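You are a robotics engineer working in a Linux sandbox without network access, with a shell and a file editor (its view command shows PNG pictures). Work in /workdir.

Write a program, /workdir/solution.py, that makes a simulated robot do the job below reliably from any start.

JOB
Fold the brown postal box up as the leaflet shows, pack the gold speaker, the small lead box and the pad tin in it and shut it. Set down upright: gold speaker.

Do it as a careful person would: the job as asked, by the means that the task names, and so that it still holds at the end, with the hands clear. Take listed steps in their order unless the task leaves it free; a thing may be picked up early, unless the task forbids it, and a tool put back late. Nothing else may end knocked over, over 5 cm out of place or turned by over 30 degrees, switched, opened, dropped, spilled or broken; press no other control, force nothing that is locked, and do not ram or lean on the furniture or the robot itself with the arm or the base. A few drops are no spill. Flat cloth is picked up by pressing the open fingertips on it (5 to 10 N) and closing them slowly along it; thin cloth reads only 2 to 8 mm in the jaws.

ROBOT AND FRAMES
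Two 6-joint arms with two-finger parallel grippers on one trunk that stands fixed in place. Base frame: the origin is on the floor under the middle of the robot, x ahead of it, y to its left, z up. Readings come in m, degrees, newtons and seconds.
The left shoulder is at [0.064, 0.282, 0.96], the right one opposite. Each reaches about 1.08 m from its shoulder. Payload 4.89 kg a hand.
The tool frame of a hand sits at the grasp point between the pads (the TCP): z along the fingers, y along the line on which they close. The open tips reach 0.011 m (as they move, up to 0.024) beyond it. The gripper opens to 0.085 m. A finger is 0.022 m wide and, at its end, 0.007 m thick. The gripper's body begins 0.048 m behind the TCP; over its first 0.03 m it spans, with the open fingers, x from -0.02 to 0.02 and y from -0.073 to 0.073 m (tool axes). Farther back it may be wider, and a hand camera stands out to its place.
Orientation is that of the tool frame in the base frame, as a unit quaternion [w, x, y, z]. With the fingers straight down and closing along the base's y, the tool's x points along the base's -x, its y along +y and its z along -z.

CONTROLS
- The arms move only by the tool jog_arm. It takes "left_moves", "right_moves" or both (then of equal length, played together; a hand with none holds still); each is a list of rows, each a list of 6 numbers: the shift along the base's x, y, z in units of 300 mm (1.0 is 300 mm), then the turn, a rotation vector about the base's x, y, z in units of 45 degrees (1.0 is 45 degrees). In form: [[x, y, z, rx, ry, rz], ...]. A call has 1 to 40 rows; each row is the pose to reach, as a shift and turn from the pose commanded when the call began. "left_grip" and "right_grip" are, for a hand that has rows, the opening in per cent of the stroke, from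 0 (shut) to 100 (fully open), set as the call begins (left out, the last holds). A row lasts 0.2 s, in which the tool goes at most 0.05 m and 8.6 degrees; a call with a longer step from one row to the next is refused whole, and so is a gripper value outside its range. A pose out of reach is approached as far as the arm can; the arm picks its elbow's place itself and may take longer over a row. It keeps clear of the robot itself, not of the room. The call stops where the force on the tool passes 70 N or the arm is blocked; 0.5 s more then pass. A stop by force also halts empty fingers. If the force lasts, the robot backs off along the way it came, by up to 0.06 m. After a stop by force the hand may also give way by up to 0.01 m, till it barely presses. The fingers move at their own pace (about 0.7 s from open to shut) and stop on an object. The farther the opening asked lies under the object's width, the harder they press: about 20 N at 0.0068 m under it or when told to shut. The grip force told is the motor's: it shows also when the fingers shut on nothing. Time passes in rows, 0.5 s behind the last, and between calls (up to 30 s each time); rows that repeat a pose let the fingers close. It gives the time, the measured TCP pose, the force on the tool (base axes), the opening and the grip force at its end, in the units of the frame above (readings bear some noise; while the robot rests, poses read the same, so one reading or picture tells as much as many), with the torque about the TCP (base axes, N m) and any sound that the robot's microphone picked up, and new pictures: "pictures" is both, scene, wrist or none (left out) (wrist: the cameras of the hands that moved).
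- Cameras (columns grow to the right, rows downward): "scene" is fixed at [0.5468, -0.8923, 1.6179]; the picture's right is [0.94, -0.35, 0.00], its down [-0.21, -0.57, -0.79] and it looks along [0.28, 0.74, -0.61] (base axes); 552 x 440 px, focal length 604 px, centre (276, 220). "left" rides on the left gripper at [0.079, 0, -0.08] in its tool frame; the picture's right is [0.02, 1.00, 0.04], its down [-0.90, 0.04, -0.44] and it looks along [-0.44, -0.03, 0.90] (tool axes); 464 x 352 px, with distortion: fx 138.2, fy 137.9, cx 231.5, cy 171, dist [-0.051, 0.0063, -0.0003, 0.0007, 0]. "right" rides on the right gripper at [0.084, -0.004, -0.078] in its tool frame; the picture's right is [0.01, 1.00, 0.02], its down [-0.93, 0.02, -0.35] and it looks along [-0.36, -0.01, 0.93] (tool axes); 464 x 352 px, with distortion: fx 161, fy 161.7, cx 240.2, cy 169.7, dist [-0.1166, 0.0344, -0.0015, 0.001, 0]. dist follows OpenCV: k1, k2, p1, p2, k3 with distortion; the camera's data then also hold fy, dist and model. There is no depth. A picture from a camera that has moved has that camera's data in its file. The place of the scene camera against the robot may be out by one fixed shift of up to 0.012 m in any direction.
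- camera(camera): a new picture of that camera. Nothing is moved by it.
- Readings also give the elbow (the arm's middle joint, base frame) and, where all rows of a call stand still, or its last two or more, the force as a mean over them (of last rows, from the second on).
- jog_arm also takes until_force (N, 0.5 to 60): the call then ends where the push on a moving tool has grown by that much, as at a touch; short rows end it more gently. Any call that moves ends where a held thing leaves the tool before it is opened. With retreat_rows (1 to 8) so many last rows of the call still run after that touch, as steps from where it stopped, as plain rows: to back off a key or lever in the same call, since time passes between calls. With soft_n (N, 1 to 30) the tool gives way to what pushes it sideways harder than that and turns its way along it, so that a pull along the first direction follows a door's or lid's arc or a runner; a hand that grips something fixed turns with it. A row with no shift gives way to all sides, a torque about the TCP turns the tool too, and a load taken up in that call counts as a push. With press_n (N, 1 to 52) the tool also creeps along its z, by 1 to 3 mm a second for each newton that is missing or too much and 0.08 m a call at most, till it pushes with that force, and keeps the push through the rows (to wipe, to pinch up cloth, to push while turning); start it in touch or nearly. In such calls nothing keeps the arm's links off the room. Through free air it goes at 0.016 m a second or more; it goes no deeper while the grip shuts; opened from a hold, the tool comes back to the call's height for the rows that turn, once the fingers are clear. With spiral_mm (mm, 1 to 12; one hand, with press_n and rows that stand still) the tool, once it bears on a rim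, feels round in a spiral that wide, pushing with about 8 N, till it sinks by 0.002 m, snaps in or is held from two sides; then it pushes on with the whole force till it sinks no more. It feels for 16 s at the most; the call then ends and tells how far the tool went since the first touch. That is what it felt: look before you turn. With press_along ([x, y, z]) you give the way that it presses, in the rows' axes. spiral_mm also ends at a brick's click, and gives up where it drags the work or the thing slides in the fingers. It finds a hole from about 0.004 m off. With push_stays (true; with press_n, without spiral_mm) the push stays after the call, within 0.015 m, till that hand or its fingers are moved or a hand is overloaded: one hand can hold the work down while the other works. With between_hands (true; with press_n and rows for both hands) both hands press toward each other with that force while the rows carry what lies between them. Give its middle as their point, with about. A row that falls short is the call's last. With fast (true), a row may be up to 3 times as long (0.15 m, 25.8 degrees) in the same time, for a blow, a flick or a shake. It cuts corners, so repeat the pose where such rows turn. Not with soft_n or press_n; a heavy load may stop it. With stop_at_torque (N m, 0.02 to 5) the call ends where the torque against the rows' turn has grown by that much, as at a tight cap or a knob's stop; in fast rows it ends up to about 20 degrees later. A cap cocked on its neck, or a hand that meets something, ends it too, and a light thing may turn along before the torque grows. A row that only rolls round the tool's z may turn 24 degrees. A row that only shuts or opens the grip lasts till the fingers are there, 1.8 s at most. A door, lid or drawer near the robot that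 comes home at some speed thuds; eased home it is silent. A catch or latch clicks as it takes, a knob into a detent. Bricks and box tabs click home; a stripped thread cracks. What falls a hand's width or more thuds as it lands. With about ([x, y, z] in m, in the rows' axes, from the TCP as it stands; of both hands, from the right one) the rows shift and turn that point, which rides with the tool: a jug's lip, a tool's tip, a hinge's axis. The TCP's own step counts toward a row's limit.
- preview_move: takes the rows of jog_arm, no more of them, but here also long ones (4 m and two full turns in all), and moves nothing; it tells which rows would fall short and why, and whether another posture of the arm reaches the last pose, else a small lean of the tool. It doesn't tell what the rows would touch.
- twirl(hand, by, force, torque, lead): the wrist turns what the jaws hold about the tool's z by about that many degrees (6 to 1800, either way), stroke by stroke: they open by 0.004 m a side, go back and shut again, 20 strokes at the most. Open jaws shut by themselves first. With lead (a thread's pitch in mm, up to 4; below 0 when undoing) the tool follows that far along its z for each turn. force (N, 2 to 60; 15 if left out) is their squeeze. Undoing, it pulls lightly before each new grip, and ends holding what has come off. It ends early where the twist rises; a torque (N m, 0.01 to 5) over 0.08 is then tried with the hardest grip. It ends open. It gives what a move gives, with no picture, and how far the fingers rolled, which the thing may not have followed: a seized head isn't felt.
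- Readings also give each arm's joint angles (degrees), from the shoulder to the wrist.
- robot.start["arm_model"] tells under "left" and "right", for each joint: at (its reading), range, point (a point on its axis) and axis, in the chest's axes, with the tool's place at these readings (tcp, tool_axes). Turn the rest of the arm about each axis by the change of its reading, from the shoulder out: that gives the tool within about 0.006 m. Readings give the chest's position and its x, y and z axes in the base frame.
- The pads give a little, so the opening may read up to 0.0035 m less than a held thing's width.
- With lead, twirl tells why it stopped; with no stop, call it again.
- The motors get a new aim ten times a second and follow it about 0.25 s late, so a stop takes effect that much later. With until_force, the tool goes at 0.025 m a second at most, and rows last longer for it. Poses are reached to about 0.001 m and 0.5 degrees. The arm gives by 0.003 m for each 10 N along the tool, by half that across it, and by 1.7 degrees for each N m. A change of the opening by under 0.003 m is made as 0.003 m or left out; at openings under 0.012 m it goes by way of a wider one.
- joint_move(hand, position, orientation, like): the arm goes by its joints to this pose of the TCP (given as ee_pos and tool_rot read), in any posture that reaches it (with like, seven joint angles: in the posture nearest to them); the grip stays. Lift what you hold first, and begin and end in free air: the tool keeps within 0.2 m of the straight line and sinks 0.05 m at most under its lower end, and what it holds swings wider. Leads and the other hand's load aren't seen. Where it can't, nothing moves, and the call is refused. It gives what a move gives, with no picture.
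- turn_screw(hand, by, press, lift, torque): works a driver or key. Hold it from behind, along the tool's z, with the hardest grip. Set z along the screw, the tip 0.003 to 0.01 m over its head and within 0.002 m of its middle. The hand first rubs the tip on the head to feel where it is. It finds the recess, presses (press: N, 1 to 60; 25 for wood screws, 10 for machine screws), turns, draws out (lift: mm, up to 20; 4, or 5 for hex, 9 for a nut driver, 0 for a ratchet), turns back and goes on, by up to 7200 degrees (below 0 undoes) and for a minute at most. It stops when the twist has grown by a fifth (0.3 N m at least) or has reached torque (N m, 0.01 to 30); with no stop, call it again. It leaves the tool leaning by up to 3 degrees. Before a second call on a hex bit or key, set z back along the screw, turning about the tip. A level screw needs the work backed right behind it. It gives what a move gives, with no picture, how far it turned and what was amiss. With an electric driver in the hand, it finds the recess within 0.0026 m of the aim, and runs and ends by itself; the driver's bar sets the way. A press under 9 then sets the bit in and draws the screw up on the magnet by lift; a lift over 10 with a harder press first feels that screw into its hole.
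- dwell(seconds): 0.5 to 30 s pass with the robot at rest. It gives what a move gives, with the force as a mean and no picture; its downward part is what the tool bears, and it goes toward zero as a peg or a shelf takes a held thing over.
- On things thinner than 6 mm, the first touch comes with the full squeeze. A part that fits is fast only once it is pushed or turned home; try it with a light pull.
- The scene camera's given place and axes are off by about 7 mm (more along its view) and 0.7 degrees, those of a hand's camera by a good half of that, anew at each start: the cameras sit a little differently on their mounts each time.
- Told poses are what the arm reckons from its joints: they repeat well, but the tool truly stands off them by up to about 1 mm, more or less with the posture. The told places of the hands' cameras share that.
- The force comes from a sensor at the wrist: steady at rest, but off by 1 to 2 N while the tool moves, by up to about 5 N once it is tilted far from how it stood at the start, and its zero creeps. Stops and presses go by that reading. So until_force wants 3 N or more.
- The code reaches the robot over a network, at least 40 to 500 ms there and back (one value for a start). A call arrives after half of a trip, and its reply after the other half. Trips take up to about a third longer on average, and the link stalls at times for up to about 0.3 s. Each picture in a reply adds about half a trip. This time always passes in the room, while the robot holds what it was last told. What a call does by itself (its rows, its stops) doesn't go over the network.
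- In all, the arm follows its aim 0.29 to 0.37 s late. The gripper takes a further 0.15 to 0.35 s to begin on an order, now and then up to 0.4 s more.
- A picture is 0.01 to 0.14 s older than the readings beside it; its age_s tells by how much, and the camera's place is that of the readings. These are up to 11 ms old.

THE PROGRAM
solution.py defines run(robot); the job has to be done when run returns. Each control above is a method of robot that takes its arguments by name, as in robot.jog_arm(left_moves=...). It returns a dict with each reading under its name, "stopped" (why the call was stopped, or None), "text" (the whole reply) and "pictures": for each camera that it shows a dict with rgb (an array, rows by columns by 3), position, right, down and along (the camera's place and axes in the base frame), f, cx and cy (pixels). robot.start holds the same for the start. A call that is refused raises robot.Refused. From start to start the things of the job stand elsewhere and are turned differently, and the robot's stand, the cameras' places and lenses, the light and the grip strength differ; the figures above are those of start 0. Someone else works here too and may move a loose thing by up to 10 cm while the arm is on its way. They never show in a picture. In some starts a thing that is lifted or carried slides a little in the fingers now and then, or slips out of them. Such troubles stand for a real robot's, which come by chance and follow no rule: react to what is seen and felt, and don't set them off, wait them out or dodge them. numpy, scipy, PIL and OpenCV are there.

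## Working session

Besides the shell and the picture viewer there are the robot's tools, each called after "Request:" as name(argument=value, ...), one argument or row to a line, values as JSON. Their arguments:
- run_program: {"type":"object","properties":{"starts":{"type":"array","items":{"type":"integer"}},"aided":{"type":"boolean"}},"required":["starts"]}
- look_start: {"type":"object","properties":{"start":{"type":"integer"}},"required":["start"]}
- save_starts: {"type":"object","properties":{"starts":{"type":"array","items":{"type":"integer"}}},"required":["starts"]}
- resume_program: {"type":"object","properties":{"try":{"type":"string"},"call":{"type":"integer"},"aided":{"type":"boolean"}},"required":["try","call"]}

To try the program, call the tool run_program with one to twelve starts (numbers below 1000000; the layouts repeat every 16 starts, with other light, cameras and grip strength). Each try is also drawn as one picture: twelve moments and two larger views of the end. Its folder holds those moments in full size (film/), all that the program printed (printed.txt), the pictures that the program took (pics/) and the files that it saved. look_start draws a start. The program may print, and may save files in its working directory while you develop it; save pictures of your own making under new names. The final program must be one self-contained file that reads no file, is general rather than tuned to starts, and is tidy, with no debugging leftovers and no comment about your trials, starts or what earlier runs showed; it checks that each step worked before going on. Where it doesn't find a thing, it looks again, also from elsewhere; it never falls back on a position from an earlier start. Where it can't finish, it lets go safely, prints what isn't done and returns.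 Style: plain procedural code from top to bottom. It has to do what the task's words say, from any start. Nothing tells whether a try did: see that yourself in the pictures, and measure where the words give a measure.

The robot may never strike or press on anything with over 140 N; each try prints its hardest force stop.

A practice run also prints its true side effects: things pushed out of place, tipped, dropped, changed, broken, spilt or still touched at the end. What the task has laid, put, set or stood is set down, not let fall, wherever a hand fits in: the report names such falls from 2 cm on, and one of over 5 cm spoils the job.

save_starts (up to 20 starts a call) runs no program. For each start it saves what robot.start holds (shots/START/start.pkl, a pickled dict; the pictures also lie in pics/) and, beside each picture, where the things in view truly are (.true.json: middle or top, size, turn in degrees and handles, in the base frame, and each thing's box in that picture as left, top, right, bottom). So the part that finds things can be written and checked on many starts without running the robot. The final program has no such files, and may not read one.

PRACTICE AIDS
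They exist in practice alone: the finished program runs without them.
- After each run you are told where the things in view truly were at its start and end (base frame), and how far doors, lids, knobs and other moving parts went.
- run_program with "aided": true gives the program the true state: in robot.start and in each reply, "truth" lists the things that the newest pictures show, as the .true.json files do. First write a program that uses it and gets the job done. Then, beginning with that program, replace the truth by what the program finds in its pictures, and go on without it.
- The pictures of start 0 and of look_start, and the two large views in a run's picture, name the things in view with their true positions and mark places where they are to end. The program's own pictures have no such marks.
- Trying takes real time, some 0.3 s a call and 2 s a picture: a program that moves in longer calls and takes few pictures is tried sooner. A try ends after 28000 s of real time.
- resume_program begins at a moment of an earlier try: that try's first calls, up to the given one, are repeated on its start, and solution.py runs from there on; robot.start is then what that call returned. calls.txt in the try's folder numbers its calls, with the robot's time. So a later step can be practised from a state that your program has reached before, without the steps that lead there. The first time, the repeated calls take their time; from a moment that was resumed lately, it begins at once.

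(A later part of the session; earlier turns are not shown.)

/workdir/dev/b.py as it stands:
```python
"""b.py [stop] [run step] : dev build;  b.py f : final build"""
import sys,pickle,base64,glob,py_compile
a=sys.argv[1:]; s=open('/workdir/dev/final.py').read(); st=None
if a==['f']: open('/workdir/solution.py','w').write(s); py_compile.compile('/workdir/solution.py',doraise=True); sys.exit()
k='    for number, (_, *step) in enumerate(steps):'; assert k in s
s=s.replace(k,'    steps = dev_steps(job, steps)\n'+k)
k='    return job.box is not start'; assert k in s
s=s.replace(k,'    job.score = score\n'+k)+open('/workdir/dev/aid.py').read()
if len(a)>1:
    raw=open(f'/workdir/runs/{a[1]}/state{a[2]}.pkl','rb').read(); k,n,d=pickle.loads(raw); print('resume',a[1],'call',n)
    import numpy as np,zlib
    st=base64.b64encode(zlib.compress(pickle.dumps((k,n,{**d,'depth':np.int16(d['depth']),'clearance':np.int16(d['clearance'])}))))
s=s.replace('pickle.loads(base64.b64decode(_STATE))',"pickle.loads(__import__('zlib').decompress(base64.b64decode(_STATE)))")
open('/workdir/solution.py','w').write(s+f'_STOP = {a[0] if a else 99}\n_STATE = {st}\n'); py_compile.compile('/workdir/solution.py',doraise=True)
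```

```bash
cd /workdir && python3 dev/b.py f && python3 dev/lint.py; wc solution.py; diff solution.py dev/final.py && echo same; grep -n -i -E "pickle|open\(|imwrite|truth|debug|start[0-9]|trial|TODO" solution.py; sed -n 1,330p solution.py
```

```text
unused: ['run']
 1327  9273 66482 solution.py
same
"""Folds the postal box as the leaflet shows, packs the three items into it and shuts it.

Lengths are in mm, angles in degrees and poses are 4 x 4 matrices. The frame of the box has its origin under the middle
of the floor panel, x along the front wall and y toward the lid; L, W and H are its length, width and height.
"""
import re
from itertools import product
from types import SimpleNamespace

import cv2
import numpy as np
from scipy.ndimage import gaussian_filter1d, grey_erosion, map_coordinates
from scipy.spatial.transform import Rotation

HANDS = ("left", "right")
SHOULDERS = {"left": np.array([60, 420, 960]), "right": np.array([60, -420, 960])}
OPEN = {"left": 85, "right": 85}
DOWN = np.array([0, 0, -1])
CARD = 3.0
CELL = 5
ITEMS = {"gold speaker": SimpleNamespace(round=True, frail=False, widths=(48, 48), height=50, hold=26),
         "small lead box": SimpleNamespace(round=False, frail=True, widths=(36, 46), height=30, hold=15),
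         "pad tin": SimpleNamespace(round=True, frail=False, widths=(42, 42), height=24, hold=10)}


# Geometry

def sin(angle):
    return np.sin(np.radians(angle))


def cos(angle):
    return np.cos(np.radians(angle))


def polar(radius, angle):
    return radius * np.array([cos(angle), 0, sin(angle)])


def shift(x, y, z):
    pose = np.eye(4)
    pose[:3, 3] = x, y, z
    return pose


def turn(axis, angle):
    pose = np.eye(4)
    i, j = {"x": (1, 2), "y": (2, 0), "z": (0, 1)}[axis]
    pose[i, i] = pose[j, j] = cos(angle)
    pose[j, i] = sin(angle)
    pose[i, j] = -sin(angle)
    return pose


def up(pose, height):
    return shift(0, 0, height) @ pose


def transform(pose, points):
    return np.asarray(points) @ pose[:3, :3].T + pose[:3, 3]


def heading(pose):
    return np.degrees(np.arctan2(pose[1, 0], pose[0, 0]))


def distance(a, b):
    return np.linalg.norm((a - b)[:3, 3])


def apart(a, b):
    """The farthest that a point near the box lies from itself in these two poses."""
    return np.linalg.norm((a - b)[:2, 3]) + 100 * np.linalg.norm((a - b)[:2, 0])


def turn_between(a, b):
    return Rotation.from_matrix(b[:3, :3] @ a[:3, :3].T).as_rotvec(degrees=True)


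def blend(a, b, part):
    pose = a + (b - a) * part
    pose[:3, :3] = Rotation.from_rotvec(turn_between(a, b) * part, degrees=True).as_matrix() @ a[:3, :3]
    return pose


# Moving the hands

def tip_length(gap):
    """How far the fingertips stand beyond the TCP at this opening."""
    return np.sqrt(57.5 ** 2 - (gap / 2 - 5.6) ** 2) - 33.2


def fingers(gap, camera):
    """TCP pose of a hand pointing down, with the middle of its fingertips at the origin."""
    return shift(0, 0, tip_length(gap)) @ turn("z", camera) @ turn("x", 180)


def measured(job, hand):
    w, x, y, z = job.reply[hand + "_tool_rot"]
    pose = shift(*1000 * np.array(job.reply[hand + "_ee_pos"]))
    pose[:3, :3] = Rotation.from_quat([x, y, z, w]).as_matrix()
    return pose


def force(job, hand):
    return np.array(job.reply[hand + "_wrist_force"])


def opening(job, hand):
    return 1000 * job.reply[hand + "_opening"]


def wrist(hand, pose):
    """Place of the wrist, counted from the arm's shoulder."""
    return transform(pose, [0, 0, -242]) - SHOULDERS[hand]


def spare_reach(hand, pose):
    """How much farther the arm could stretch at this pose."""
    x, y, z = wrist(hand, pose)
    return 820 - np.hypot(np.hypot(x, y) - 105, z)


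def body_room(hand, pose):
    """How much nearer the wrist could come to the robot's body at this pose."""
    return np.hypot(*wrist(hand, pose)[:2]) - 288


def hand_room(pose, gap, points):
    """How far the nearest of the points lies outside a hand with this pose and opening."""
    x, y, z = transform(np.linalg.inv(pose @ shift(0, 0, tip_length(gap))), points).T
    half_x, half_y = np.interp(-z, [35, 65, 95], [11, 20, 38]), gap / 2 + np.interp(-z, [0, 35, 48], [7, 12, 31])
    return np.max([abs(x) - half_x, abs(y) - half_y, z], axis=0).min()


def wrist_roll(hand, pose):
    """The angle of the arm's last joint at this pose."""
    x, y, _ = wrist(hand, pose)
    pan = np.arctan2(y, x) + np.sign(SHOULDERS[hand][1]) * np.arcsin(133 / max(133, np.hypot(x, y)))
    return (heading(pose) - np.degrees(pan)) % 360 - 180


def reachable(hand, pose):
    """The pose, leaned about the fingertips as little as the arm needs to get there."""
    x, y, _ = wrist(hand, pose)
    tips = shift(*transform(pose, [0, 0, 20])) @ turn("z", np.degrees(np.arctan2(y, x)))
    for lean in sorted(range(-20, 21), key=abs):
        leaned = tips @ turn("y", lean) @ np.linalg.inv(tips) @ pose
        if spare_reach(hand, leaned) > 3 and body_room(hand, leaned) > 0:
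            return leaned
    return pose


def within_reach(hand, pose):
    """The pose, drawn toward the shoulder till the arm reaches it with ease."""
    while spare_reach(hand, pose) < 30:
        pose = shift(*-0.02 * wrist(hand, pose)[:2], 0) @ pose
    return pose


def lookout(hand, point, camera=180):
    """Pose from which the open hand's camera looks down from about this point."""
    return within_reach(hand, shift(*point) @ fingers(85, camera))


def jog(job, rows, grips, options):
    """One call of jog_arm. A stop takes the push off a resting hand, so that push is restored."""
    call = dict(options)
    for hand, poses in rows.items():
        start = job.aim[hand]
        call[hand + "_moves"] = [np.r_[(p - start)[:3, 3] / 300, turn_between(start, p) / 45].tolist() for p in poses]
        if grips.get(hand) is not None:
            call[hand + "_grip"] = min(100.0, grips[hand] / 0.85)
    reply = job.reply = job.robot.jog_arm(**call)
    job.aim.update({hand: poses[-1] for hand, poses in rows.items()})
    job.sounds += "".join(re.findall("heard:.*", reply["text"]))
    if reply["stopped"] or "out of reach" in reply["text"]:
        wanted = dict(job.aim)
        job.aim.update({hand: measured(job, hand) for hand in (HANDS if reply["stopped"] else rows)})
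        for hand in set(HANDS) - set(rows):
            if "held thing left" in reply["text"] and distance(wanted[hand], job.aim[hand]) > 2:
                move(job, hand, [wanted[hand]], speed=40)
    return reply


def make_rows(job, paths, speed):
    """The paths of the hands, cut into steps that are short enough for rows at this speed."""
    rows, starts = {hand: [] for hand in paths}, [job.aim[hand] for hand in paths]
    for goals in zip(*paths.values()):
        count = 1 + int(max(max(distance(a, b) / (0.2 * speed), np.linalg.norm(turn_between(a, b)) / 8.4)
                            for a, b in zip(starts, goals)))
        for hand, a, b in zip(paths, starts, goals):
            rows[hand] += [blend(a, b, (k + 1) / count) for k in range(count)]
        starts = goals
    return rows


def move_hands(job, paths, grips=None, speed=200, rest=0, **options):
    """Takes the hands through their poses. False after a touch that was asked for; raises if a hand can't go on."""
    goals = {hand: [reachable(hand, pose) for pose in path] for hand, path in paths.items()}
    rows = make_rows(job, {hand: poses + poses[-1:] * rest for hand, poses in goals.items()}, speed)
    cuts = 0
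    while any(rows.values()):
        reply = jog(job, {hand: poses[:40] for hand, poses in rows.items()}, grips or {}, options)
        row = re.search(r"(stopped in|out of reach.*?) row (\d+).*", reply["text"])
        short = max(map(float, re.findall(r"short by ([\d.]+) m", reply["text"])), default=0)
        done, cuts = (int(row[2]), cuts + 1) if row else (40, cuts)
        if "held thing left" in reply["text"] and job.picked_at is None and cuts < 12:
            done -= cuts < 3
        elif reply["stopped"] and "as was asked" in reply["text"]:
            return False
        elif reply["stopped"] or short > 0.012 or cuts >= 12:
            raise RuntimeError(row[0] if row else reply["stopped"])
        else:
            grips = None
        rows = make_rows(job, {hand: poses[done:] for hand, poses in rows.items()}, speed)
    return True


def move(job, hand, path, grip=None, **options):
    return move_hands(job, {hand: path}, {hand: grip}, **options)


def route(job, hand, pose, height):
    """A way to the pose over this height above the table, on which the wrist rolls the way that it can."""
    start, goal = (up(p, max(0, job.box[2, 3] + height + tip_length(0) - p[2, 3])) for p in (job.aim[hand], pose))
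    roll = wrist_roll(hand, goal) - wrist_roll(hand, start)
    return [start, blend(start @ turn("z", -roll / 2), goal @ turn("z", roll / 2), 0.5), goal, pose]


def travel(job, hand, pose, grip=None, height=110, rest=0):
    """Lifts the hand, and takes it over the work to a pose."""
    start, *way = route(job, hand, pose, height)
    if distance(job.aim[hand], start) > 1:
        move(job, hand, [start], rest=1)
        if distance(job.aim[hand], measured(job, hand)) > 2.5:
            job.aim[hand] = measured(job, hand)
    move(job, hand, way, grip, rest=rest)


def press(job, hand, direction, push, first, limit):
    """Advances by first, then stepwise up to limit, till the hand pushes this hard; tells whether it does."""
    start, free = job.aim[hand], force(job, hand)
    depth = first
    while depth <= limit:
        move(job, hand, [shift(*depth * direction) @ start], speed=40, rest=2)
        missing = push - (free - force(job, hand)) @ direction
        if missing < 0.2 * push:
            return True
        depth += max(1.5, missing / 2.2)
    return False


# The model of the box

def set_size(job, length, width, height):
    job.L, job.W, job.H = length, width, height
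    job.lid, job.flap = width - 9.8, height - 7.5


def panels(job):
    """Frame and outline of each panel of the box as it is folded now."""
    L, W, H, lid, flap = job.L, job.W, job.H, job.lid, job.flap

    def strip(length, half, taper=0):
        return [(0, -half), (length, taper - half), (length, half - taper), (0, half)]
    plan = [("front", "floor", 0, -W / 2, -90, strip(H, L / 2)),
            ("top", "front", H, 0, 0, strip(6.6, L / 2 - 4)),
            ("inner", "top", 6.6, 0, 0, strip(H - 1.5, L / 2 - 4)),
            ("back", "floor", 0, W / 2, 90, strip(H, L / 2)),
            ("lid", "back", H, 0, 0, strip(lid, L / 2 - 5)),
            ("flap", "lid", lid, 0, 0, strip(flap, L / 2 - 10, 11))]
    for side in -1, 1:
        curve = [(0, .05), (.3, .105), (.6, .24), (.82, .39), (1, .55), (1, .78), (0, .95)]
        plan += [(("side", side), "floor", side * L / 2, 0, 90 - 90 * side, strip(H, W / 2 - 3.5)),
                 (("tab", side), "inner", H - 1.5, side * 0.285 * L, 0, strip(3, 0.095 * L)),
                 (("wing", side), "lid", 0, side * (5 - L / 2), -90 * side, [(a * flap, side * b * lid) for a, b in curve])]
        for end, ear in (-1, 0.31 * L), (1, 60.5):
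            shape = [(0, 2.5), (ear, 2.5), (ear, H - 11), (0.68 * ear, H - 2), (0, H - 2)]
            plan.append((("ear", side, end), ("side", side), 0, side * end * (W / 2 - 3.5), 90 * side * end,
                         [(a, -side * end * b) for a, b in shape]))
    floor = job.box @ shift(0, W / 2, CARD / 2) @ turn("x", -job.folds.get("tipped", 0)) @ shift(0, -W / 2, 0)
    found = {"floor": (floor, np.array(strip(L, W / 2)) - [L / 2, 0])}
    for name, parent, x, y, outward, outline in plan:
        angle = max(job.folds.get(name, 0), -0.4 * job.folds.get(parent, 0))
        found[name] = found[parent][0] @ shift(x, y, 0) @ turn("z", outward) @ turn("y", -angle), np.array(outline)
    return found


def faces(job):
    """Both faces of every panel, as polygons in the base frame."""
    return [transform(frame, np.c_[outline, np.full(len(outline), level)])
            for frame, outline in panels(job).values() for level in (-CARD / 2, CARD / 2)]


def borders(polygons, count=12):
    """Points along the edges of each polygon."""
    parts = np.arange(count)[:, None] / count
    return [(p[:, None] + (np.roll(p, -1, 0) - p)[:, None] * parts).reshape(-1, 3) for p in polygons]


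def crease_frame(job, x, y, outward):
    """Frame on a crease of the box: y along the crease, x outward across the flat panel."""
    return job.box @ shift(x, y, 0) @ turn("z", outward)


def side_frame(job, side):
    return crease_frame(job, side * job.L / 2, job.W / 2 - 30, 90 - 90 * side)


def front_point(job, wall, bend, reach):
    """Point on the outside of the inner wall, from the front crease, with the wall raised and bent over so far."""
    return polar(job.H, wall) + polar(6.6, wall + bend / 2) + polar(reach, wall + bend) + polar(CARD / 2, wall + bend - 90) + [0, 0, CARD / 2]


def front_rim(job, x):
    return job.box @ shift(x, -job.W / 2 + 3.3, job.H + CARD)


def wall_grip(job):
    """Pose in which the right hand pinches the double front wall."""
    return front_rim(job, 20) @ shift(0, 0, -39) @ fingers(10, 0)


def lid_point(job, angle, reach):
    """Point on the lid, from the back crease, with the back wall and the lid turned by this angle in all."""
    return polar(job.H, np.clip(angle - job.folds["lid"], 20, 90)) + polar(reach, angle) + [0, 0, CARD / 2]


def above_box(job, hand, x, y, height, camera=180):
```

Request:
run_program(
  starts=[170,171,172,173,174,175,176,177,178,179,180,181],
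  aided=false,
)

```text
start 170: the program ran to its end; ended at 746 s after 334 calls; force stops 0; side effects: none; picture: runs/074_start170/film.png
truly, at the start (base frame, m): brown postal box middle [0.64, 0.178, 0.743], turned -110.0 degrees; gold speaker middle [0.588, -0.179, 0.77], turned 41.0 degrees; brown postal box inside top [0.642, 0.177, 0.745], turned -110.0 degrees; small lead box middle [0.59, -0.11, 0.761], turned 18.0 degrees; pad tin middle [0.623, -0.049, 0.757], turned -42.0 degrees; brown postal box front wall middle [0.547, 0.212, 0.743], turned to -0.0 degrees (shut 90.0, open 0.0); brown postal box left side middle [0.684, 0.297, 0.743], turned to -0.0 degrees (shut 90.0, open 0.0); brown postal box left front ear middle [0.594, 0.33, 0.743], turned to -0.0 degrees (shut 90.0, open 0.0); brown postal box wall top middle [0.516, 0.223, 0.743], turned to -0.0 degrees (shut 90.0, open 0.0); brown postal box inner wall middle [0.486, 0.234, 0.743], turned to 0.0 degrees (shut 90.0, open 0.0); brown postal box back wall middle [0.733, 0.143, 0.743], turned to -0.0 degrees (shut 90.0, open 0.0); brown postal box left back ear middle [0.774, 0.264, 0.743], turned to 0.0 degrees (shut 90.0, open 0.0); brown postal box right side middle [0.596, 0.058, 0.743], turned to -0.0 degrees (shut 90.0, open 0.0); brown postal box right front ear middle [0.506, 0.091, 0.743], turned to -0.0 degrees (shut 90.0, open 0.0); order tray middle [0.608, -0.12, 0.748], turned 152.0 degrees; brown postal box right back ear middle [0.686, 0.025, 0.743], turned to 0.0 degrees (shut 90.0, open 0.0)
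truly, at the end (base frame, m): brown postal box wall top middle [0.535, 0.187, 0.803], turned to 88.7 degrees (shut 90.0, open 0.0); brown postal box lid middle [0.537, 0.26, 0.799], turned to 94.6 degrees (shut 90.0, open 0.0); brown postal box front wall middle [0.535, 0.184, 0.773], turned to 89.5 degrees (shut 90.0, open 0.0); brown postal box inner wall middle [0.535, 0.191, 0.774], turned to 90.6 degrees (shut 90.0, open 0.0); brown postal box lid flap middle [0.535, 0.195, 0.771], turned to 85.2 degrees (shut 90.0, open 0.0); brown postal box right side middle [0.635, 0.25, 0.773], turned to 89.7 degrees (shut 90.0, open 0.0); brown postal box back wall middle [0.539, 0.323, 0.773], turned to 88.0 degrees (shut 90.0, open 0.0); brown postal box left side middle [0.439, 0.256, 0.773], turned to 89.7 degrees (shut 90.0, open 0.0); order tray middle [0.607, -0.12, 0.748], turned 152.0 degrees
truly, parts that move: brown postal box front wall turns from 90 (shut) to 0 (open) degrees: -0 at the start, -0.9 to 90.4 on the way, 89.5 at the end; brown postal box left side turns from 90 (shut) to 0 (open) degrees: -0 at the start, -0 to 158.7 on the way, 89.7 at the end; brown postal box left front ear turns from 90 (shut) to 0 (open) degrees: -0 at the start, -70.6 to 153 on the way, 89.6 at the end; brown postal box wall top turns from 90 (shut) to 0 (open) degrees: -0 at the start, -0.1 to 92.9 on the way, 88.7 at the end; brown postal box inner wall turns from 90 (shut) to 0 (open) degrees: 0 at the start, 0 to 119.5 on the way, 90.6 at the end; brown postal box back wall turns from 90 (shut) to 0 (open) degrees: -0 at the start, -0.7 to 90.4 on the way, 88 at the end; brown postal box left back ear turns from 90 (shut) to 0 (open) degrees: 0 at the start, -70.3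 to 152.3 on the way, 89.6 at the end; brown postal box right side turns from 90 (shut) to 0 (open) degrees: -0 at the start, -0 to 158.5 on the way, 89.7 at the end

start 171: the program ran to its end; ended at 686 s after 326 calls; force stops 0; side effects: none; picture: runs/074_start171/film.png
truly, at the start (base frame, m): brown postal box middle [0.488, 0.158, 0.738], turned -129.0 degrees; gold speaker middle [0.538, -0.166, 0.764], turned -14.0 degrees; brown postal box inside top [0.489, 0.157, 0.739], turned -129.0 degrees; small lead box middle [0.479, -0.152, 0.755], turned 77.0 degrees; pad tin middle [0.415, -0.103, 0.752], turned 130.0 degrees; brown postal box left back ear middle [0.644, 0.204, 0.738], turned to 0.0 degrees (shut 90.0, open 0.0); brown postal box left side middle [0.571, 0.262, 0.738], turned to 0.0 degrees (shut 90.0, open 0.0); postal box leaflet middle [0.917, 0.176, 0.869], turned -93.0 degrees; brown postal box left lid wing middle [0.712, 0.134, 0.738], turned to 0.0 degrees (shut 90.0, open 0.0); spray bottle middle [0.61, -0.425, 0.871], turned -81.0 degrees; brown postal box left front ear middle [0.496, 0.322, 0.738], turned to -0.0 degrees (shut 90.0, open 0.0); brown postal box back wall middle [0.563, 0.098, 0.738], turned to -0.0 degrees (shut 90.0, open 0.0); order tray middle [0.476, -0.136, 0.742], turned -123.0 degrees; brown postal box lid middle [0.635, 0.041, 0.738], turned to -0.0 degrees (shut 90.0, open 0.0); brown postal box lid flap middle [0.703, -0.013, 0.738], turned to -0.0 degrees (shut 90.0, open 0.0); brown postal box right lid wing middle [0.562, -0.055, 0.738], turned to 0.0 degrees (shut 90.0, open 0.0)
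truly, at the end (base frame, m): brown postal box wall top middle [0.567, 0.118, 0.796], turned to 86.6 degrees (shut 90.0, open 0.0); brown postal box lid middle [0.57, 0.19, 0.793], turned to 94.6 degrees (shut 90.0, open 0.0); brown postal box front wall middle [0.567, 0.115, 0.767], turned to 89.5 degrees (shut 90.0, open 0.0); brown postal box inner wall middle [0.567, 0.122, 0.768], turned to 92.6 degrees (shut 90.0, open 0.0); brown postal box lid flap middle [0.567, 0.127, 0.766], turned to 85.2 degrees (shut 90.0, open 0.0); brown postal box right side middle [0.674, 0.179, 0.767], turned to 89.7 degrees (shut 90.0, open 0.0); brown postal box back wall middle [0.572, 0.251, 0.767], turned to 88.0 degrees (shut 90.0, open 0.0); brown postal box left lid wing middle [0.472, 0.191, 0.772], turned to 95.3 degrees (shut 90.0, open 0.0); brown postal box left side middle [0.465, 0.186, 0.767], turned to 89.7 degrees (shut 90.0, open 0.0); order tray middle [0.476, -0.136, 0.742], turned -123.0 degrees; postal box leaflet middle [0.917, 0.176, 0.869], turned -93.0 degrees
truly, parts that move: brown postal box left back ear turns from 90 (shut) to 0 (open) degrees: 0 at the start, -71.5 to 152.1 on the way, 89.7 at the end; brown postal box left side turns from 90 (shut) to 0 (open) degrees: 0 at the start, 0 to 159.1 on the way, 89.7 at the end; brown postal box left lid wing turns from 90 (shut) to 0 (open) degrees: 0 at the start, 0 to 172 on the way, 95.3 at the end; brown postal box left front ear turns from 90 (shut) to 0 (open) degrees: -0 at the start, -71.6 to 152.2 on the way, 89.6 at the end; brown postal box back wall turns from 90 (shut) to 0 (open) degrees: -0 at the start, -0.9 to 90.5 on the way, 88 at the end; brown postal box lid turns from 90 (shut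) to 0 (open) degrees: -0 at the start, -0.1 to 94.6 on the way, 94.6 at the end; brown postal box lid flap turns from 90 (shut) to 0 (open) degrees: -0 at the start, -22.3 to 110 on the way, 85.2 at the end; brown postal box right lid wing turns from 90 (shut) to 0 (open) degrees: 0 at the start, 0 to 172 on the way, 95.6 at the end

start 172: the program ran to its end; ended at 706 s after 342 calls; force stops 0; side effects: none; picture: runs/074_start172/film.png
truly, at the start (base frame, m): brown postal box middle [0.417, 0.247, 0.732], turned -96.0 degrees; gold speaker middle [0.583, -0.041, 0.76], turned -23.0 degrees; brown postal box inside top [0.419, 0.247, 0.733], turned -96.0 degrees; small lead box middle [0.484, -0.028, 0.75], turned -69.0 degrees; pad tin middle [0.433, -0.064, 0.747], turned -59.0 degrees; brown postal box left lid wing middle [0.61, 0.337, 0.732], turned to 0.0 degrees (shut 90.0, open 0.0); brown postal box left back ear middle [0.518, 0.359, 0.732], turned to 0.0 degrees (shut 90.0, open 0.0); order tray middle [0.499, -0.04, 0.737], turned -71.0 degrees; postal box leaflet middle [0.898, 0.344, 0.863], turned -101.0 degrees; brown postal box lid middle [0.595, 0.228, 0.732], turned to -0.0 degrees (shut 90.0, open 0.0); brown postal box left side middle [0.43, 0.369, 0.732], turned to -0.0 degrees (shut 90.0, open 0.0); brown postal box lid flap middle [0.677, 0.219, 0.732], turned to -0.0 degrees (shut 90.0, open 0.0); brown postal box back wall middle [0.509, 0.237, 0.732], turned to -0.0 degrees (shut 90.0, open 0.0); brown postal box right lid wing middle [0.586, 0.118, 0.732], turned to 0.0 degrees (shut 90.0, open 0.0); brown postal box right back ear middle [0.492, 0.116, 0.732], turned to 0.0 degrees (shut 90.0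, open 0.0); brown postal box left front ear middle [0.343, 0.378, 0.732], turned to -0.0 degrees (shut 90.0, open 0.0)
truly, at the end (base frame, m): brown postal box wall top middle [0.534, 0.24, 0.791], turned to 89.5 degrees (shut 90.0, open 0.0); brown postal box lid middle [0.536, 0.307, 0.787], turned to 95.2 degrees (shut 90.0, open 0.0); brown postal box front wall middle [0.534, 0.237, 0.762], turned to 89.5 degrees (shut 90.0, open 0.0); brown postal box inner wall middle [0.534, 0.244, 0.762], turned to 89.8 degrees (shut 90.0, open 0.0); brown postal box lid flap middle [0.534, 0.249, 0.759], turned to 84.6 degrees (shut 90.0, open 0.0); brown postal box right side middle [0.629, 0.297, 0.762], turned to 89.8 degrees (shut 90.0, open 0.0); brown postal box left lid wing middle [0.449, 0.307, 0.766], turned to 95.5 degrees (shut 90.0, open 0.0); brown postal box back wall middle [0.537, 0.363, 0.762], turned to 88.1 degrees (shut 90.0, open 0.0); brown postal box left side middle [0.442, 0.302, 0.762], turned to 89.8 degrees (shut 90.0, open 0.0); order tray middle [0.499, -0.041, 0.737], turned -71.0 degrees; postal box leaflet middle [0.898, 0.344, 0.863], turned -101.0 degrees
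truly, parts that move: brown postal box left lid wing turns from 90 (shut) to 0 (open) degrees: 0 at the start, 0 to 172 on the way, 95.5 at the end; brown postal box left back ear turns from 90 (shut) to 0 (open) degrees: 0 at the start, -71.1 to 152.2 on the way, 89.5 at the end; brown postal box lid turns from 90 (shut) to 0 (open) degrees: -0 at the start, -0 to 95.2 on the way, 95.2 at the end; brown postal box left side turns from 90 (shut) to 0 (open) degrees: -0 at the start, -0 to 159 on the way, 89.8 at the end; brown postal box lid flap turns from 90 (shut) to 0 (open) degrees: -0 at the start, -18.7 to 109.7 on the way, 84.6 at the end; brown postal box back wall turns from 90 (shut) to 0 (open) degrees: -0 at the start, -0.9 to 90.5 on the way, 88.1 at the end; brown postal box right lid wing turns from 90 (shut) to 0 (open) degrees: 0 at the start, 0 to 172 on the way, 95.4 at the end; brown postal box right back ear turns from 90 (shut) to 0 (open) degrees: 0 at the start, -69.2 to 150.9 on the way, 89.5 at the end

start 173: the program ran to its end; ended at 667 s after 315 calls; force stops 0; side effects: none; picture: runs/074_start173/film.png
truly, at the start (base frame, m): brown postal box middle [0.471, 0.124, 0.735], turned 1.0 degrees; gold speaker middle [0.519, -0.324, 0.762], turned 175.0 degrees; brown postal box inside top [0.471, 0.126, 0.737], turned 1.0 degrees; small lead box middle [0.567, -0.264, 0.752], turned 167.0 degrees; pad tin middle [0.578, -0.16, 0.749], turned 141.0 degrees; brown postal box right back ear middle [0.605, 0.222, 0.735], turned to 0.0 degrees (shut 90.0, open 0.0); brown postal box right lid wing middle [0.591, 0.325, 0.735], turned to 0.0 degrees (shut 90.0, open 0.0); brown postal box right side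 middle [0.607, 0.126, 0.735], turned to -0.0 degrees (shut 90.0, open 0.0); spray bottle middle [0.705, -0.524, 0.869], turned -171.0 degrees; brown postal box back wall middle [0.47, 0.225, 0.735], turned to -0.0 degrees (shut 90.0, open 0.0); brown postal box lid middle [0.468, 0.32, 0.735], turned to -0.0 degrees (shut 90.0, open 0.0); brown postal box right front ear middle [0.608, 0.028, 0.735], turned to -0.0 degrees (shut 90.0, open 0.0); postal box leaflet middle [0.903, 0.044, 0.866], turned -82.0 degrees; order tray middle [0.559, -0.258, 0.739], turned 168.0 degrees; brown postal box lid flap middle [0.467, 0.41, 0.735], turned to -0.0 degrees (shut 90.0, open 0.0); brown postal box front wall middle [0.473, 0.024, 0.735], turned to -0.0 degrees (shut 90.0, open 0.0)
truly, at the end (base frame, m): brown postal box wall top middle [0.54, 0.101, 0.796], turned to 91.0 degrees (shut 90.0, open 0.0); brown postal box lid middle [0.539, 0.174, 0.793], turned to 93.8 degrees (shut 90.0, open 0.0); brown postal box front wall middle [0.54, 0.098, 0.766], turned to 89.5 degrees (shut 90.0, open 0.0); brown postal box inner wall middle [0.54, 0.105, 0.766], turned to 88.4 degrees (shut 90.0, open 0.0); brown postal box lid flap middle [0.54, 0.109, 0.764], turned to 86.1 degrees (shut 90.0, open 0.0); brown postal box right side middle [0.644, 0.17, 0.766], turned to 89.6 degrees (shut 90.0, open 0.0); brown postal box back wall middle [0.538, 0.238, 0.766], turned to 88.8 degrees (shut 90.0, open 0.0); brown postal box left lid wing middle [0.441, 0.171, 0.771], turned to 96.1 degrees (shut 90.0, open 0.0); brown postal box left side middle [0.434, 0.166, 0.766], turned to 89.6 degrees (shut 90.0, open 0.0); postal box leaflet middle [0.903, 0.044, 0.866], turned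 -82.0 degrees; order tray middle [0.559, -0.259, 0.739], turned 168.0 degrees
truly, parts that move: brown postal box right back ear turns from 90 (shut) to 0 (open) degrees: 0 at the start, -69.6 to 154.3 on the way, 89.5 at the end; brown postal box right lid wing turns from 90 (shut) to 0 (open) degrees: 0 at the start, 0 to 172 on the way, 96.2 at the end; brown postal box right side turns from 90 (shut) to 0 (open) degrees: -0 at the start, -0 to 158.6 on the way, 89.6 at the end; brown postal box back wall turns from 90 (shut) to 0 (open) degrees: -0 at the start, -1.1 to 90.4 on the way, 88.8 at the end; brown postal box lid turns from 90 (shut) to 0 (open) degrees: -0 at the start, -0.1 to 93.8 on the way, 93.8 at the end; brown postal box right front ear turns from 90 (shut) to 0 (open) degrees: -0 at the start, -69.9 to 152.7 on the way, 89.6 at the end; brown postal box lid flap turns from 90 (shut) to 0 (open) degrees: -0 at the start, -20.9 to 110.7 on the way, 86.1 at the end; brown postal box front wall turns from 90 (shut) to 0 (open) degrees: -0 at the start, -0.7 to 90.5 on the way, 89.5 at the end

start 174: the program ran to its end; ended at 782 s after 324 calls; force stops 0; side effects: none; picture: runs/074_start174/film.png
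truly, at the start (base frame, m): brown postal box middle [0.379, 0.193, 0.743], turned -85.0 degrees; gold speaker middle [0.316, -0.17, 0.77], turned -6.0 degrees; brown postal box inside top [0.38, 0.193, 0.744], turned -85.0 degrees; small lead box middle [0.386, -0.154, 0.76], turned 2.0 degrees; pad tin middle [0.439, -0.115, 0.757], turned 21.0 degrees; postal box leaflet middle [0.865, 0.26, 0.874], turned -86.0 degrees; brown postal box lid flap middle [0.634, 0.214, 0.743], turned to -0.0 degrees (shut 90.0, open 0.0); brown postal box left lid wing middle [0.547, 0.325, 0.743], turned to 0.0 degrees (shut 90.0, open 0.0); brown postal box lid middle [0.553, 0.207, 0.743], turned to -0.0 degrees (shut 90.0, open 0.0); order tray middle [0.383, -0.135, 0.747], turned 114.0 degrees; brown postal box left back ear middle [0.454, 0.33, 0.743], turned to 0.0 degrees (shut 90.0, open 0.0); brown postal box back wall middle [0.469, 0.2, 0.743], turned to -0.0 degrees (shut 90.0, open 0.0); brown postal box right lid wing middle [0.566, 0.09, 0.743], turned to 0.0 degrees (shut 90.0, open 0.0); brown postal box right back ear middle [0.476, 0.07, 0.743], turned to 0.0 degrees (shut 90.0, open 0.0); spray bottle middle [0.877, -0.131, 0.876], turned -55.0 degrees; brown postal box left side middle [0.368, 0.323, 0.743], turned to -0.0 degrees (shut 90.0, open 0.0)
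truly, at the end (base frame, m): brown postal box wall top middle [0.537, 0.157, 0.802], turned to 89.8 degrees (shut 90.0, open 0.0); brown postal box lid middle [0.54, 0.221, 0.799], turned to 94.8 degrees (shut 90.0, open 0.0); brown postal box front wall middle [0.537, 0.154, 0.773], turned to 89.5 degrees (shut 90.0, open 0.0); brown postal box inner wall middle [0.537, 0.161, 0.773], turned to 89.6 degrees (shut 90.0, open 0.0); brown postal box lid flap middle [0.538, 0.165, 0.771], turned to 85.0 degrees (shut 90.0, open 0.0); brown postal box right side middle [0.64, 0.211, 0.773], turned to 89.7 degrees (shut 90.0, open 0.0); brown postal box back wall middle [0.542, 0.276, 0.773], turned to 88.1 degrees (shut 90.0, open 0.0); brown postal box left side middle [0.439, 0.218, 0.773], turned to 89.7 degrees (shut 90.0, open 0.0); postal box leaflet middle [0.865, 0.26, 0.874], turned -86.0 degrees; order tray middle [0.383, -0.135, 0.747], turned 114.0 degrees; spray bottle middle [0.877, -0.131, 0.876], turned -55.0 degrees
truly, parts that move: brown postal box lid flap turns from 90 (shut) to 0 (open) degrees: -0 at the start, -19.5 to 110.6 on the way, 85 at the end; brown postal box left lid wing turns from 90 (shut) to 0 (open) degrees: 0 at the start, 0 to 172 on the way, 95.2 at the end; brown postal box lid turns from 90 (shut) to 0 (open) degrees: -0 at the start, -0.1 to 94.8 on the way, 94.8 at the end; brown postal box left back ear turns from 90 (shut) to 0 (open) degrees: 0 at the start, -74.4 to 153.3 on the way, 89.6 at the end; brown postal box back wall turns from 90 (shut) to 0 (open) degrees: -0 at the start, -0.7 to 90.5 on the way, 88.1 at the end; brown postal box right lid wing turns from 90 (shut) to 0 (open) degrees: 0 at the start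, 0 to 172 on the way, 95.4 at the end; brown postal box right back ear turns from 90 (shut) to 0 (open) degrees: 0 at the start, -69.3 to 153.8 on the way, 89.6 at the end; brown postal box left side turns from 90 (shut) to 0 (open) degrees: -0 at the start, -0 to 160 on the way, 89.7 at the end

start 175: the program ran to its end; ended at 712 s after 350 calls; force stops 0; side effects: none; picture: runs/074_start175/film.png
truly, at the start (base frame, m): brown postal box middle [0.505, 0.265, 0.734], turned -64.0 degrees; gold speaker middle [0.596, -0.143, 0.76], turned -105.0 degrees; brown postal box inside top [0.507, 0.266, 0.735], turned -64.0 degrees; small lead box middle [0.566, -0.072, 0.751], turned 71.0 degrees; pad tin middle [0.562, 0.006, 0.749], turned -163.0 degrees; brown postal box left back ear middle [0.533, 0.421, 0.734], turned to 0.0 degrees (shut 90.0, open 0.0); brown postal box back wall middle [0.595, 0.309, 0.734], turned to -0.0 degrees (shut 90.0, open 0.0); brown postal box left lid wing middle [0.632, 0.455, 0.734], turned to 0.0 degrees (shut 90.0, open 0.0); brown postal box lid middle [0.68, 0.35, 0.734], turned to -0.0 degrees (shut 90.0, open 0.0); brown postal box left side middle [0.449, 0.38, 0.734], turned to -0.0 degrees (shut 90.0, open 0.0); brown postal box lid flap middle [0.76, 0.39, 0.734], turned to -0.0 degrees (shut 90.0, open 0.0); brown postal box right back ear middle [0.646, 0.191, 0.734], turned to 0.0 degrees (shut 90.0, open 0.0); brown postal box right lid wing middle [0.733, 0.249, 0.734], turned to 0.0 degrees (shut 90.0, open 0.0); brown postal box left front ear middle [0.365, 0.339, 0.734], turned to -0.0 degrees (shut 90.0, open 0.0); order tray middle [0.581, -0.087, 0.738], turned -170.0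 degrees; brown postal box front wall middle [0.416, 0.221, 0.734], turned to -0.0 degrees (shut 90.0, open 0.0)
truly, at the end (base frame, m): brown postal box wall top middle [0.546, 0.215, 0.797], turned to 89.7 degrees (shut 90.0, open 0.0); brown postal box lid middle [0.55, 0.287, 0.794], turned to 94.8 degrees (shut 90.0, open 0.0); brown postal box front wall middle [0.546, 0.212, 0.766], turned to 89.6 degrees (shut 90.0, open 0.0); brown postal box inner wall middle [0.546, 0.219, 0.766], turned to 89.6 degrees (shut 90.0, open 0.0); brown postal box lid flap middle [0.546, 0.224, 0.764], turned to 85.1 degrees (shut 90.0, open 0.0); brown postal box right side middle [0.646, 0.275, 0.766], turned to 89.8 degrees (shut 90.0, open 0.0); brown postal box back wall middle [0.553, 0.348, 0.766], turned to 88.2 degrees (shut 90.0, open 0.0); brown postal box left lid wing middle [0.46, 0.29, 0.771], turned to 95.6 degrees (shut 90.0, open 0.0); brown postal box left side middle [0.453, 0.285, 0.766], turned to 89.8 degrees (shut 90.0, open 0.0); order tray middle [0.581, -0.087, 0.738], turned -170.0 degrees; postal box leaflet middle [0.982, 0.147, 0.865], turned -97.0 degrees
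truly, parts that move: brown postal box left back ear turns from 90 (shut) to 0 (open) degrees: 0 at the start, -70.4 to 156.5 on the way, 89.5 at the end; brown postal box back wall turns from 90 (shut) to 0 (open) degrees: -0 at the start, -1.1 to 90.4 on the way, 88.2 at the end; brown postal box left lid wing turns from 90 (shut) to 0 (open) degrees: 0 at the start, 0 to 172 on the way, 95.6 at the end; brown postal box lid turns from 90 (shut) to 0 (open) degrees: -0 at the start, -0.3 to 94.8 on the way, 94.8 at the end; brown postal box left side turns from 90 (shut) to 0 (open) degrees: -0 at the start, -0 to 158.9 on the way, 89.8 at the end; brown postal box lid flap turns from 90 (shut) to 0 (open) degrees: -0 at the start, -17.5 to 110.4 on the way, 85.1 at the end; brown postal box right back ear turns from 90 (shut) to 0 (open) degrees: 0 at the start, -70.8 to 154.9 on the way, 89.5 at the end; brown postal box right lid wing turns from 90 (shut) to 0 (open) degrees: 0 at the start, 0 to 172 on the way, 95.5 at the end
A move was cut short: stopped in row 4 (right hand): the held thing left the tool; the commanded pose is now the measured one

start 176: the program ran to its end; ended at 811 s after 338 calls; force stops 0; side effects: none; picture: runs/074_start176/film.png
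truly, at the start (base frame, m): brown postal box middle [0.802, 0.245, 0.74], turned -25.0 degrees; gold speaker middle [0.851, -0.245, 0.768], turned 43.0 degrees; brown postal box inside top [0.803, 0.247, 0.741], turned -25.0 degrees; small lead box middle [0.845, -0.144, 0.758], turned -14.0 degrees; pad tin middle [0.846, -0.035, 0.755], turned 138.0 degrees; brown postal box left side middle [0.689, 0.298, 0.74], turned to -0.0 degrees (shut 90.0, open 0.0); brown postal box left front ear middle [0.651, 0.217, 0.74], turned to -0.0 degrees (shut 90.0, open 0.0); brown postal box left back ear middle [0.727, 0.38, 0.74], turned to 0.0 degrees (shut 90.0, open 0.0); brown postal box front wall middle [0.762, 0.16, 0.74], turned to -0.0 degrees (shut 90.0, open 0.0); brown postal box wall top middle [0.748, 0.129, 0.74], turned to 0.0 degrees (shut 90.0, open 0.0); brown postal box back wall middle [0.842, 0.331, 0.74], turned to -0.0 degrees (shut 90.0, open 0.0); brown postal box inner wall middle [0.734, 0.099, 0.74], turned to 0.0 degrees (shut 90.0, open 0.0); brown postal box left lid wing middle [0.779, 0.462, 0.74], turned to 0.0 degrees (shut 90.0, open 0.0); order tray middle [0.852, -0.139, 0.745], turned 177.0 degrees; brown postal box lid middle [0.88, 0.412, 0.74], turned to -0.0 degrees (shut 90.0, open 0.0); brown postal box right side middle [0.916, 0.192, 0.74], turned to -0.0 degrees (shut 90.0, open 0.0)
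truly, at the end (base frame, m): brown postal box wall top middle [0.74, 0.055, 0.8], turned to 91.9 degrees (shut 90.0, open 0.0); brown postal box lid middle [0.743, 0.122, 0.797], turned to 95.0 degrees (shut 90.0, open 0.0); brown postal box front wall middle [0.74, 0.051, 0.77], turned to 89.5 degrees (shut 90.0, open 0.0); brown postal box inner wall middle [0.741, 0.058, 0.77], turned to 87.4 degrees (shut 90.0, open 0.0); brown postal box lid flap middle [0.741, 0.063, 0.768], turned to 84.9 degrees (shut 90.0, open 0.0); brown postal box right side middle [0.838, 0.111, 0.77], turned to 89.8 degrees (shut 90.0, open 0.0); brown postal box back wall middle [0.746, 0.18, 0.77], turned to 88.1 degrees (shut 90.0, open 0.0); brown postal box left side middle [0.648, 0.12, 0.77], turned to 89.8 degrees (shut 90.0, open 0.0); order tray middle [0.852, -0.139, 0.745], turned 177.0 degrees; spray bottle middle [1.097, -0.258, 0.873], turned 35.0 degrees
truly, parts that move: brown postal box left side turns from 90 (shut) to 0 (open) degrees: -0 at the start, -0 to 158.2 on the way, 89.8 at the end; brown postal box left front ear turns from 90 (shut) to 0 (open) degrees: -0 at the start, -68.8 to 154.6 on the way, 89.6 at the end; brown postal box left back ear turns from 90 (shut) to 0 (open) degrees: 0 at the start, -68.5 to 152.9 on the way, 89.5 at the end; brown postal box front wall turns from 90 (shut) to 0 (open) degrees: -0 at the start, -0.7 to 90.4 on the way, 89.5 at the end; brown postal box wall top turns from 90 (shut) to 0 (open) degrees: 0 at the start, -0.2 to 94.8 on the way, 91.9 at the end; brown postal box back wall turns from 90 (shut) to 0 (open) degrees: -0 at the start, -1.6 to 90.4 on the way, 88.1 at the end; brown postal box inner wall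 turns from 90 (shut) to 0 (open) degrees: 0 at the start, 0 to 109 on the way, 87.4 at the end; brown postal box left lid wing turns from 90 (shut) to 0 (open) degrees: 0 at the start, 0 to 172 on the way, 96.2 at the end

start 177: the program ran to its end; ended at 681 s after 329 calls; force stops 0; side effects: none; picture: runs/074_start177/film.png
truly, at the start (base frame, m): brown postal box middle [0.489, 0.056, 0.744], turned -64.0 degrees; gold speaker middle [0.48, -0.19, 0.772], turned 146.0 degrees; brown postal box inside top [0.49, 0.057, 0.745], turned -64.0 degrees; small lead box middle [0.564, -0.212, 0.761], turned -76.0 degrees; pad tin middle [0.642, -0.177, 0.759], turned -130.0 degrees; spray bottle middle [0.522, -0.475, 0.877], turned -133.0 degrees; order tray middle [0.569, -0.187, 0.748], turned 107.0 degrees; brown postal box left back ear middle [0.511, 0.219, 0.744], turned to 0.0 degrees (shut 90.0, open 0.0); brown postal box back wall middle [0.576, 0.098, 0.744], turned to -0.0 degrees (shut 90.0, open 0.0); brown postal box left side middle [0.429, 0.179, 0.744], turned to -0.0 degrees (shut 90.0, open 0.0); brown postal box left lid wing middle [0.608, 0.251, 0.744], turned to 0.0 degrees (shut 90.0, open 0.0); brown postal box lid middle [0.659, 0.138, 0.744], turned to -0.0 degrees (shut 90.0, open 0.0); brown postal box left front ear middle [0.345, 0.139, 0.744], turned to -0.0 degrees (shut 90.0, open 0.0); brown postal box right side middle [0.548, -0.067, 0.744], turned to -0.0 degrees (shut 90.0, open 0.0); brown postal box front wall middle [0.401, 0.014, 0.744], turned to -0.0 degrees (shut 90.0, open 0.0); brown postal box lid flap middle [0.737, 0.176, 0.744], turned to -0.0 degrees (shut 90.0, open 0.0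)
truly, at the end (base frame, m): brown postal box wall top middle [0.543, 0.103, 0.807], turned to 90.6 degrees (shut 90.0, open 0.0); brown postal box lid middle [0.546, 0.172, 0.804], turned to 94.5 degrees (shut 90.0, open 0.0); brown postal box front wall middle [0.543, 0.1, 0.776], turned to 89.6 degrees (shut 90.0, open 0.0); brown postal box inner wall middle [0.543, 0.107, 0.776], turned to 88.8 degrees (shut 90.0, open 0.0); brown postal box lid flap middle [0.544, 0.111, 0.774], turned to 85.3 degrees (shut 90.0, open 0.0); brown postal box right side middle [0.651, 0.161, 0.776], turned to 89.7 degrees (shut 90.0, open 0.0); brown postal box back wall middle [0.548, 0.231, 0.776], turned to 88.2 degrees (shut 90.0, open 0.0); brown postal box left lid wing middle [0.448, 0.174, 0.781], turned to 95.4 degrees (shut 90.0, open 0.0); brown postal box left side middle [0.441, 0.169, 0.776], turned to 89.7 degrees (shut 90.0, open 0.0); order tray middle [0.569, -0.186, 0.748], turned 107.0 degrees; postal box leaflet middle [0.906, 0.081, 0.875], turned -96.0 degrees
truly, parts that move: brown postal box left back ear turns from 90 (shut) to 0 (open) degrees: 0 at the start, -74.4 to 155.3 on the way, 89.6 at the end; brown postal box back wall turns from 90 (shut) to 0 (open) degrees: -0 at the start, -1.1 to 90.4 on the way, 88.2 at the end; brown postal box left side turns from 90 (shut) to 0 (open) degrees: -0 at the start, -0 to 160.1 on the way, 89.7 at the end; brown postal box left lid wing turns from 90 (shut) to 0 (open) degrees: 0 at the start, 0 to 172 on the way, 95.4 at the end; brown postal box lid turns from 90 (shut) to 0 (open) degrees: -0 at the start, -0.1 to 94.5 on the way, 94.5 at the end; brown postal box left front ear turns from 90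 (shut) to 0 (open) degrees: -0 at the start, -74.8 to 155.2 on the way, 89.6 at the end; brown postal box right side turns from 90 (shut) to 0 (open) degrees: -0 at the start, -0 to 158.9 on the way, 89.7 at the end; brown postal box front wall turns from 90 (shut) to 0 (open) degrees: -0 at the start, -0.5 to 90.5 on the way, 89.6 at the end

start 178: the program ran to its end; ended at 663 s after 324 calls; force stops 0; side effects: none; picture: runs/074_start178/film.png
truly, at the start (base frame, m): brown postal box middle [0.532, 0.164, 0.743], turned -98.0 degrees; gold speaker middle [0.593, -0.158, 0.771], turned 11.0 degrees; brown postal box inside top [0.534, 0.164, 0.744], turned -98.0 degrees; small lead box middle [0.516, -0.132, 0.76], turned -90.0 degrees; pad tin middle [0.421, -0.122, 0.756], turned 178.0 degrees; spray bottle middle [0.591, -0.387, 0.876], turned 109.0 degrees; brown postal box left back ear middle [0.637, 0.285, 0.743], turned to 0.0 degrees (shut 90.0, open 0.0); brown postal box left side middle [0.552, 0.298, 0.743], turned to -0.0 degrees (shut 90.0, open 0.0); brown postal box left lid wing middle [0.725, 0.26, 0.743], turned to 0.0 degrees (shut 90.0, open 0.0); brown postal box left front ear middle [0.465, 0.311, 0.743], turned to -0.0 degrees (shut 90.0, open 0.0); order tray middle [0.502, -0.145, 0.747], turned -91.0 degrees; brown postal box back wall middle [0.621, 0.151, 0.743], turned to -0.0 degrees (shut 90.0, open 0.0); brown postal box lid middle [0.705, 0.139, 0.743], turned to -0.0 degrees (shut 90.0, open 0.0); brown postal box front wall middle [0.443, 0.177, 0.743], turned to -0.0 degrees (shut 90.0, open 0.0); postal box leaflet middle [0.94, 0.191, 0.874], turned -88.0 degrees; brown postal box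 lid flap middle [0.784, 0.127, 0.743], turned to -0.0 degrees (shut 90.0, open 0.0)
truly, at the end (base frame, m): brown postal box wall top middle [0.552, 0.141, 0.802], turned to 85.4 degrees (shut 90.0, open 0.0); brown postal box lid middle [0.554, 0.205, 0.799], turned to 94.8 degrees (shut 90.0, open 0.0); brown postal box front wall middle [0.552, 0.137, 0.773], turned to 89.5 degrees (shut 90.0, open 0.0); brown postal box inner wall middle [0.552, 0.145, 0.773], turned to 93.9 degrees (shut 90.0, open 0.0); brown postal box lid flap middle [0.552, 0.149, 0.771], turned to 85.0 degrees (shut 90.0, open 0.0); brown postal box right side middle [0.659, 0.195, 0.772], turned to 89.7 degrees (shut 90.0, open 0.0); brown postal box back wall middle [0.556, 0.258, 0.772], turned to 88.0 degrees (shut 90.0, open 0.0); brown postal box left side middle [0.448, 0.2, 0.772], turned to 89.7 degrees (shut 90.0, open 0.0); order tray middle [0.502, -0.145, 0.747], turned -91.0 degrees; postal box leaflet middle [0.94, 0.191, 0.874], turned -88.0 degrees
truly, parts that move: brown postal box left back ear turns from 90 (shut) to 0 (open) degrees: 0 at the start, -72.3 to 153.5 on the way, 89.6 at the end; brown postal box left side turns from 90 (shut) to 0 (open) degrees: -0 at the start, -0 to 159.4 on the way, 89.7 at the end; brown postal box left lid wing turns from 90 (shut) to 0 (open) degrees: 0 at the start, 0 to 172 on the way, 94.8 at the end; brown postal box left front ear turns from 90 (shut) to 0 (open) degrees: -0 at the start, -72.3 to 153.1 on the way, 89.6 at the end; brown postal box back wall turns from 90 (shut) to 0 (open) degrees: -0 at the start, -0.6 to 90.5 on the way, 88 at the end; brown postal box lid turns from 90 (shut) to 0 (open) degrees: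 -0 at the start, -0 to 94.8 on the way, 94.8 at the end; brown postal box front wall turns from 90 (shut) to 0 (open) degrees: -0 at the start, -0.7 to 90.5 on the way, 89.5 at the end; brown postal box lid flap turns from 90 (shut) to 0 (open) degrees: -0 at the start, -22.4 to 106.8 on the way, 85 at the end

start 179: the program ran to its end; ended at 743 s after 350 calls; force stops 0; side effects: none; picture: runs/074_start179/film.png
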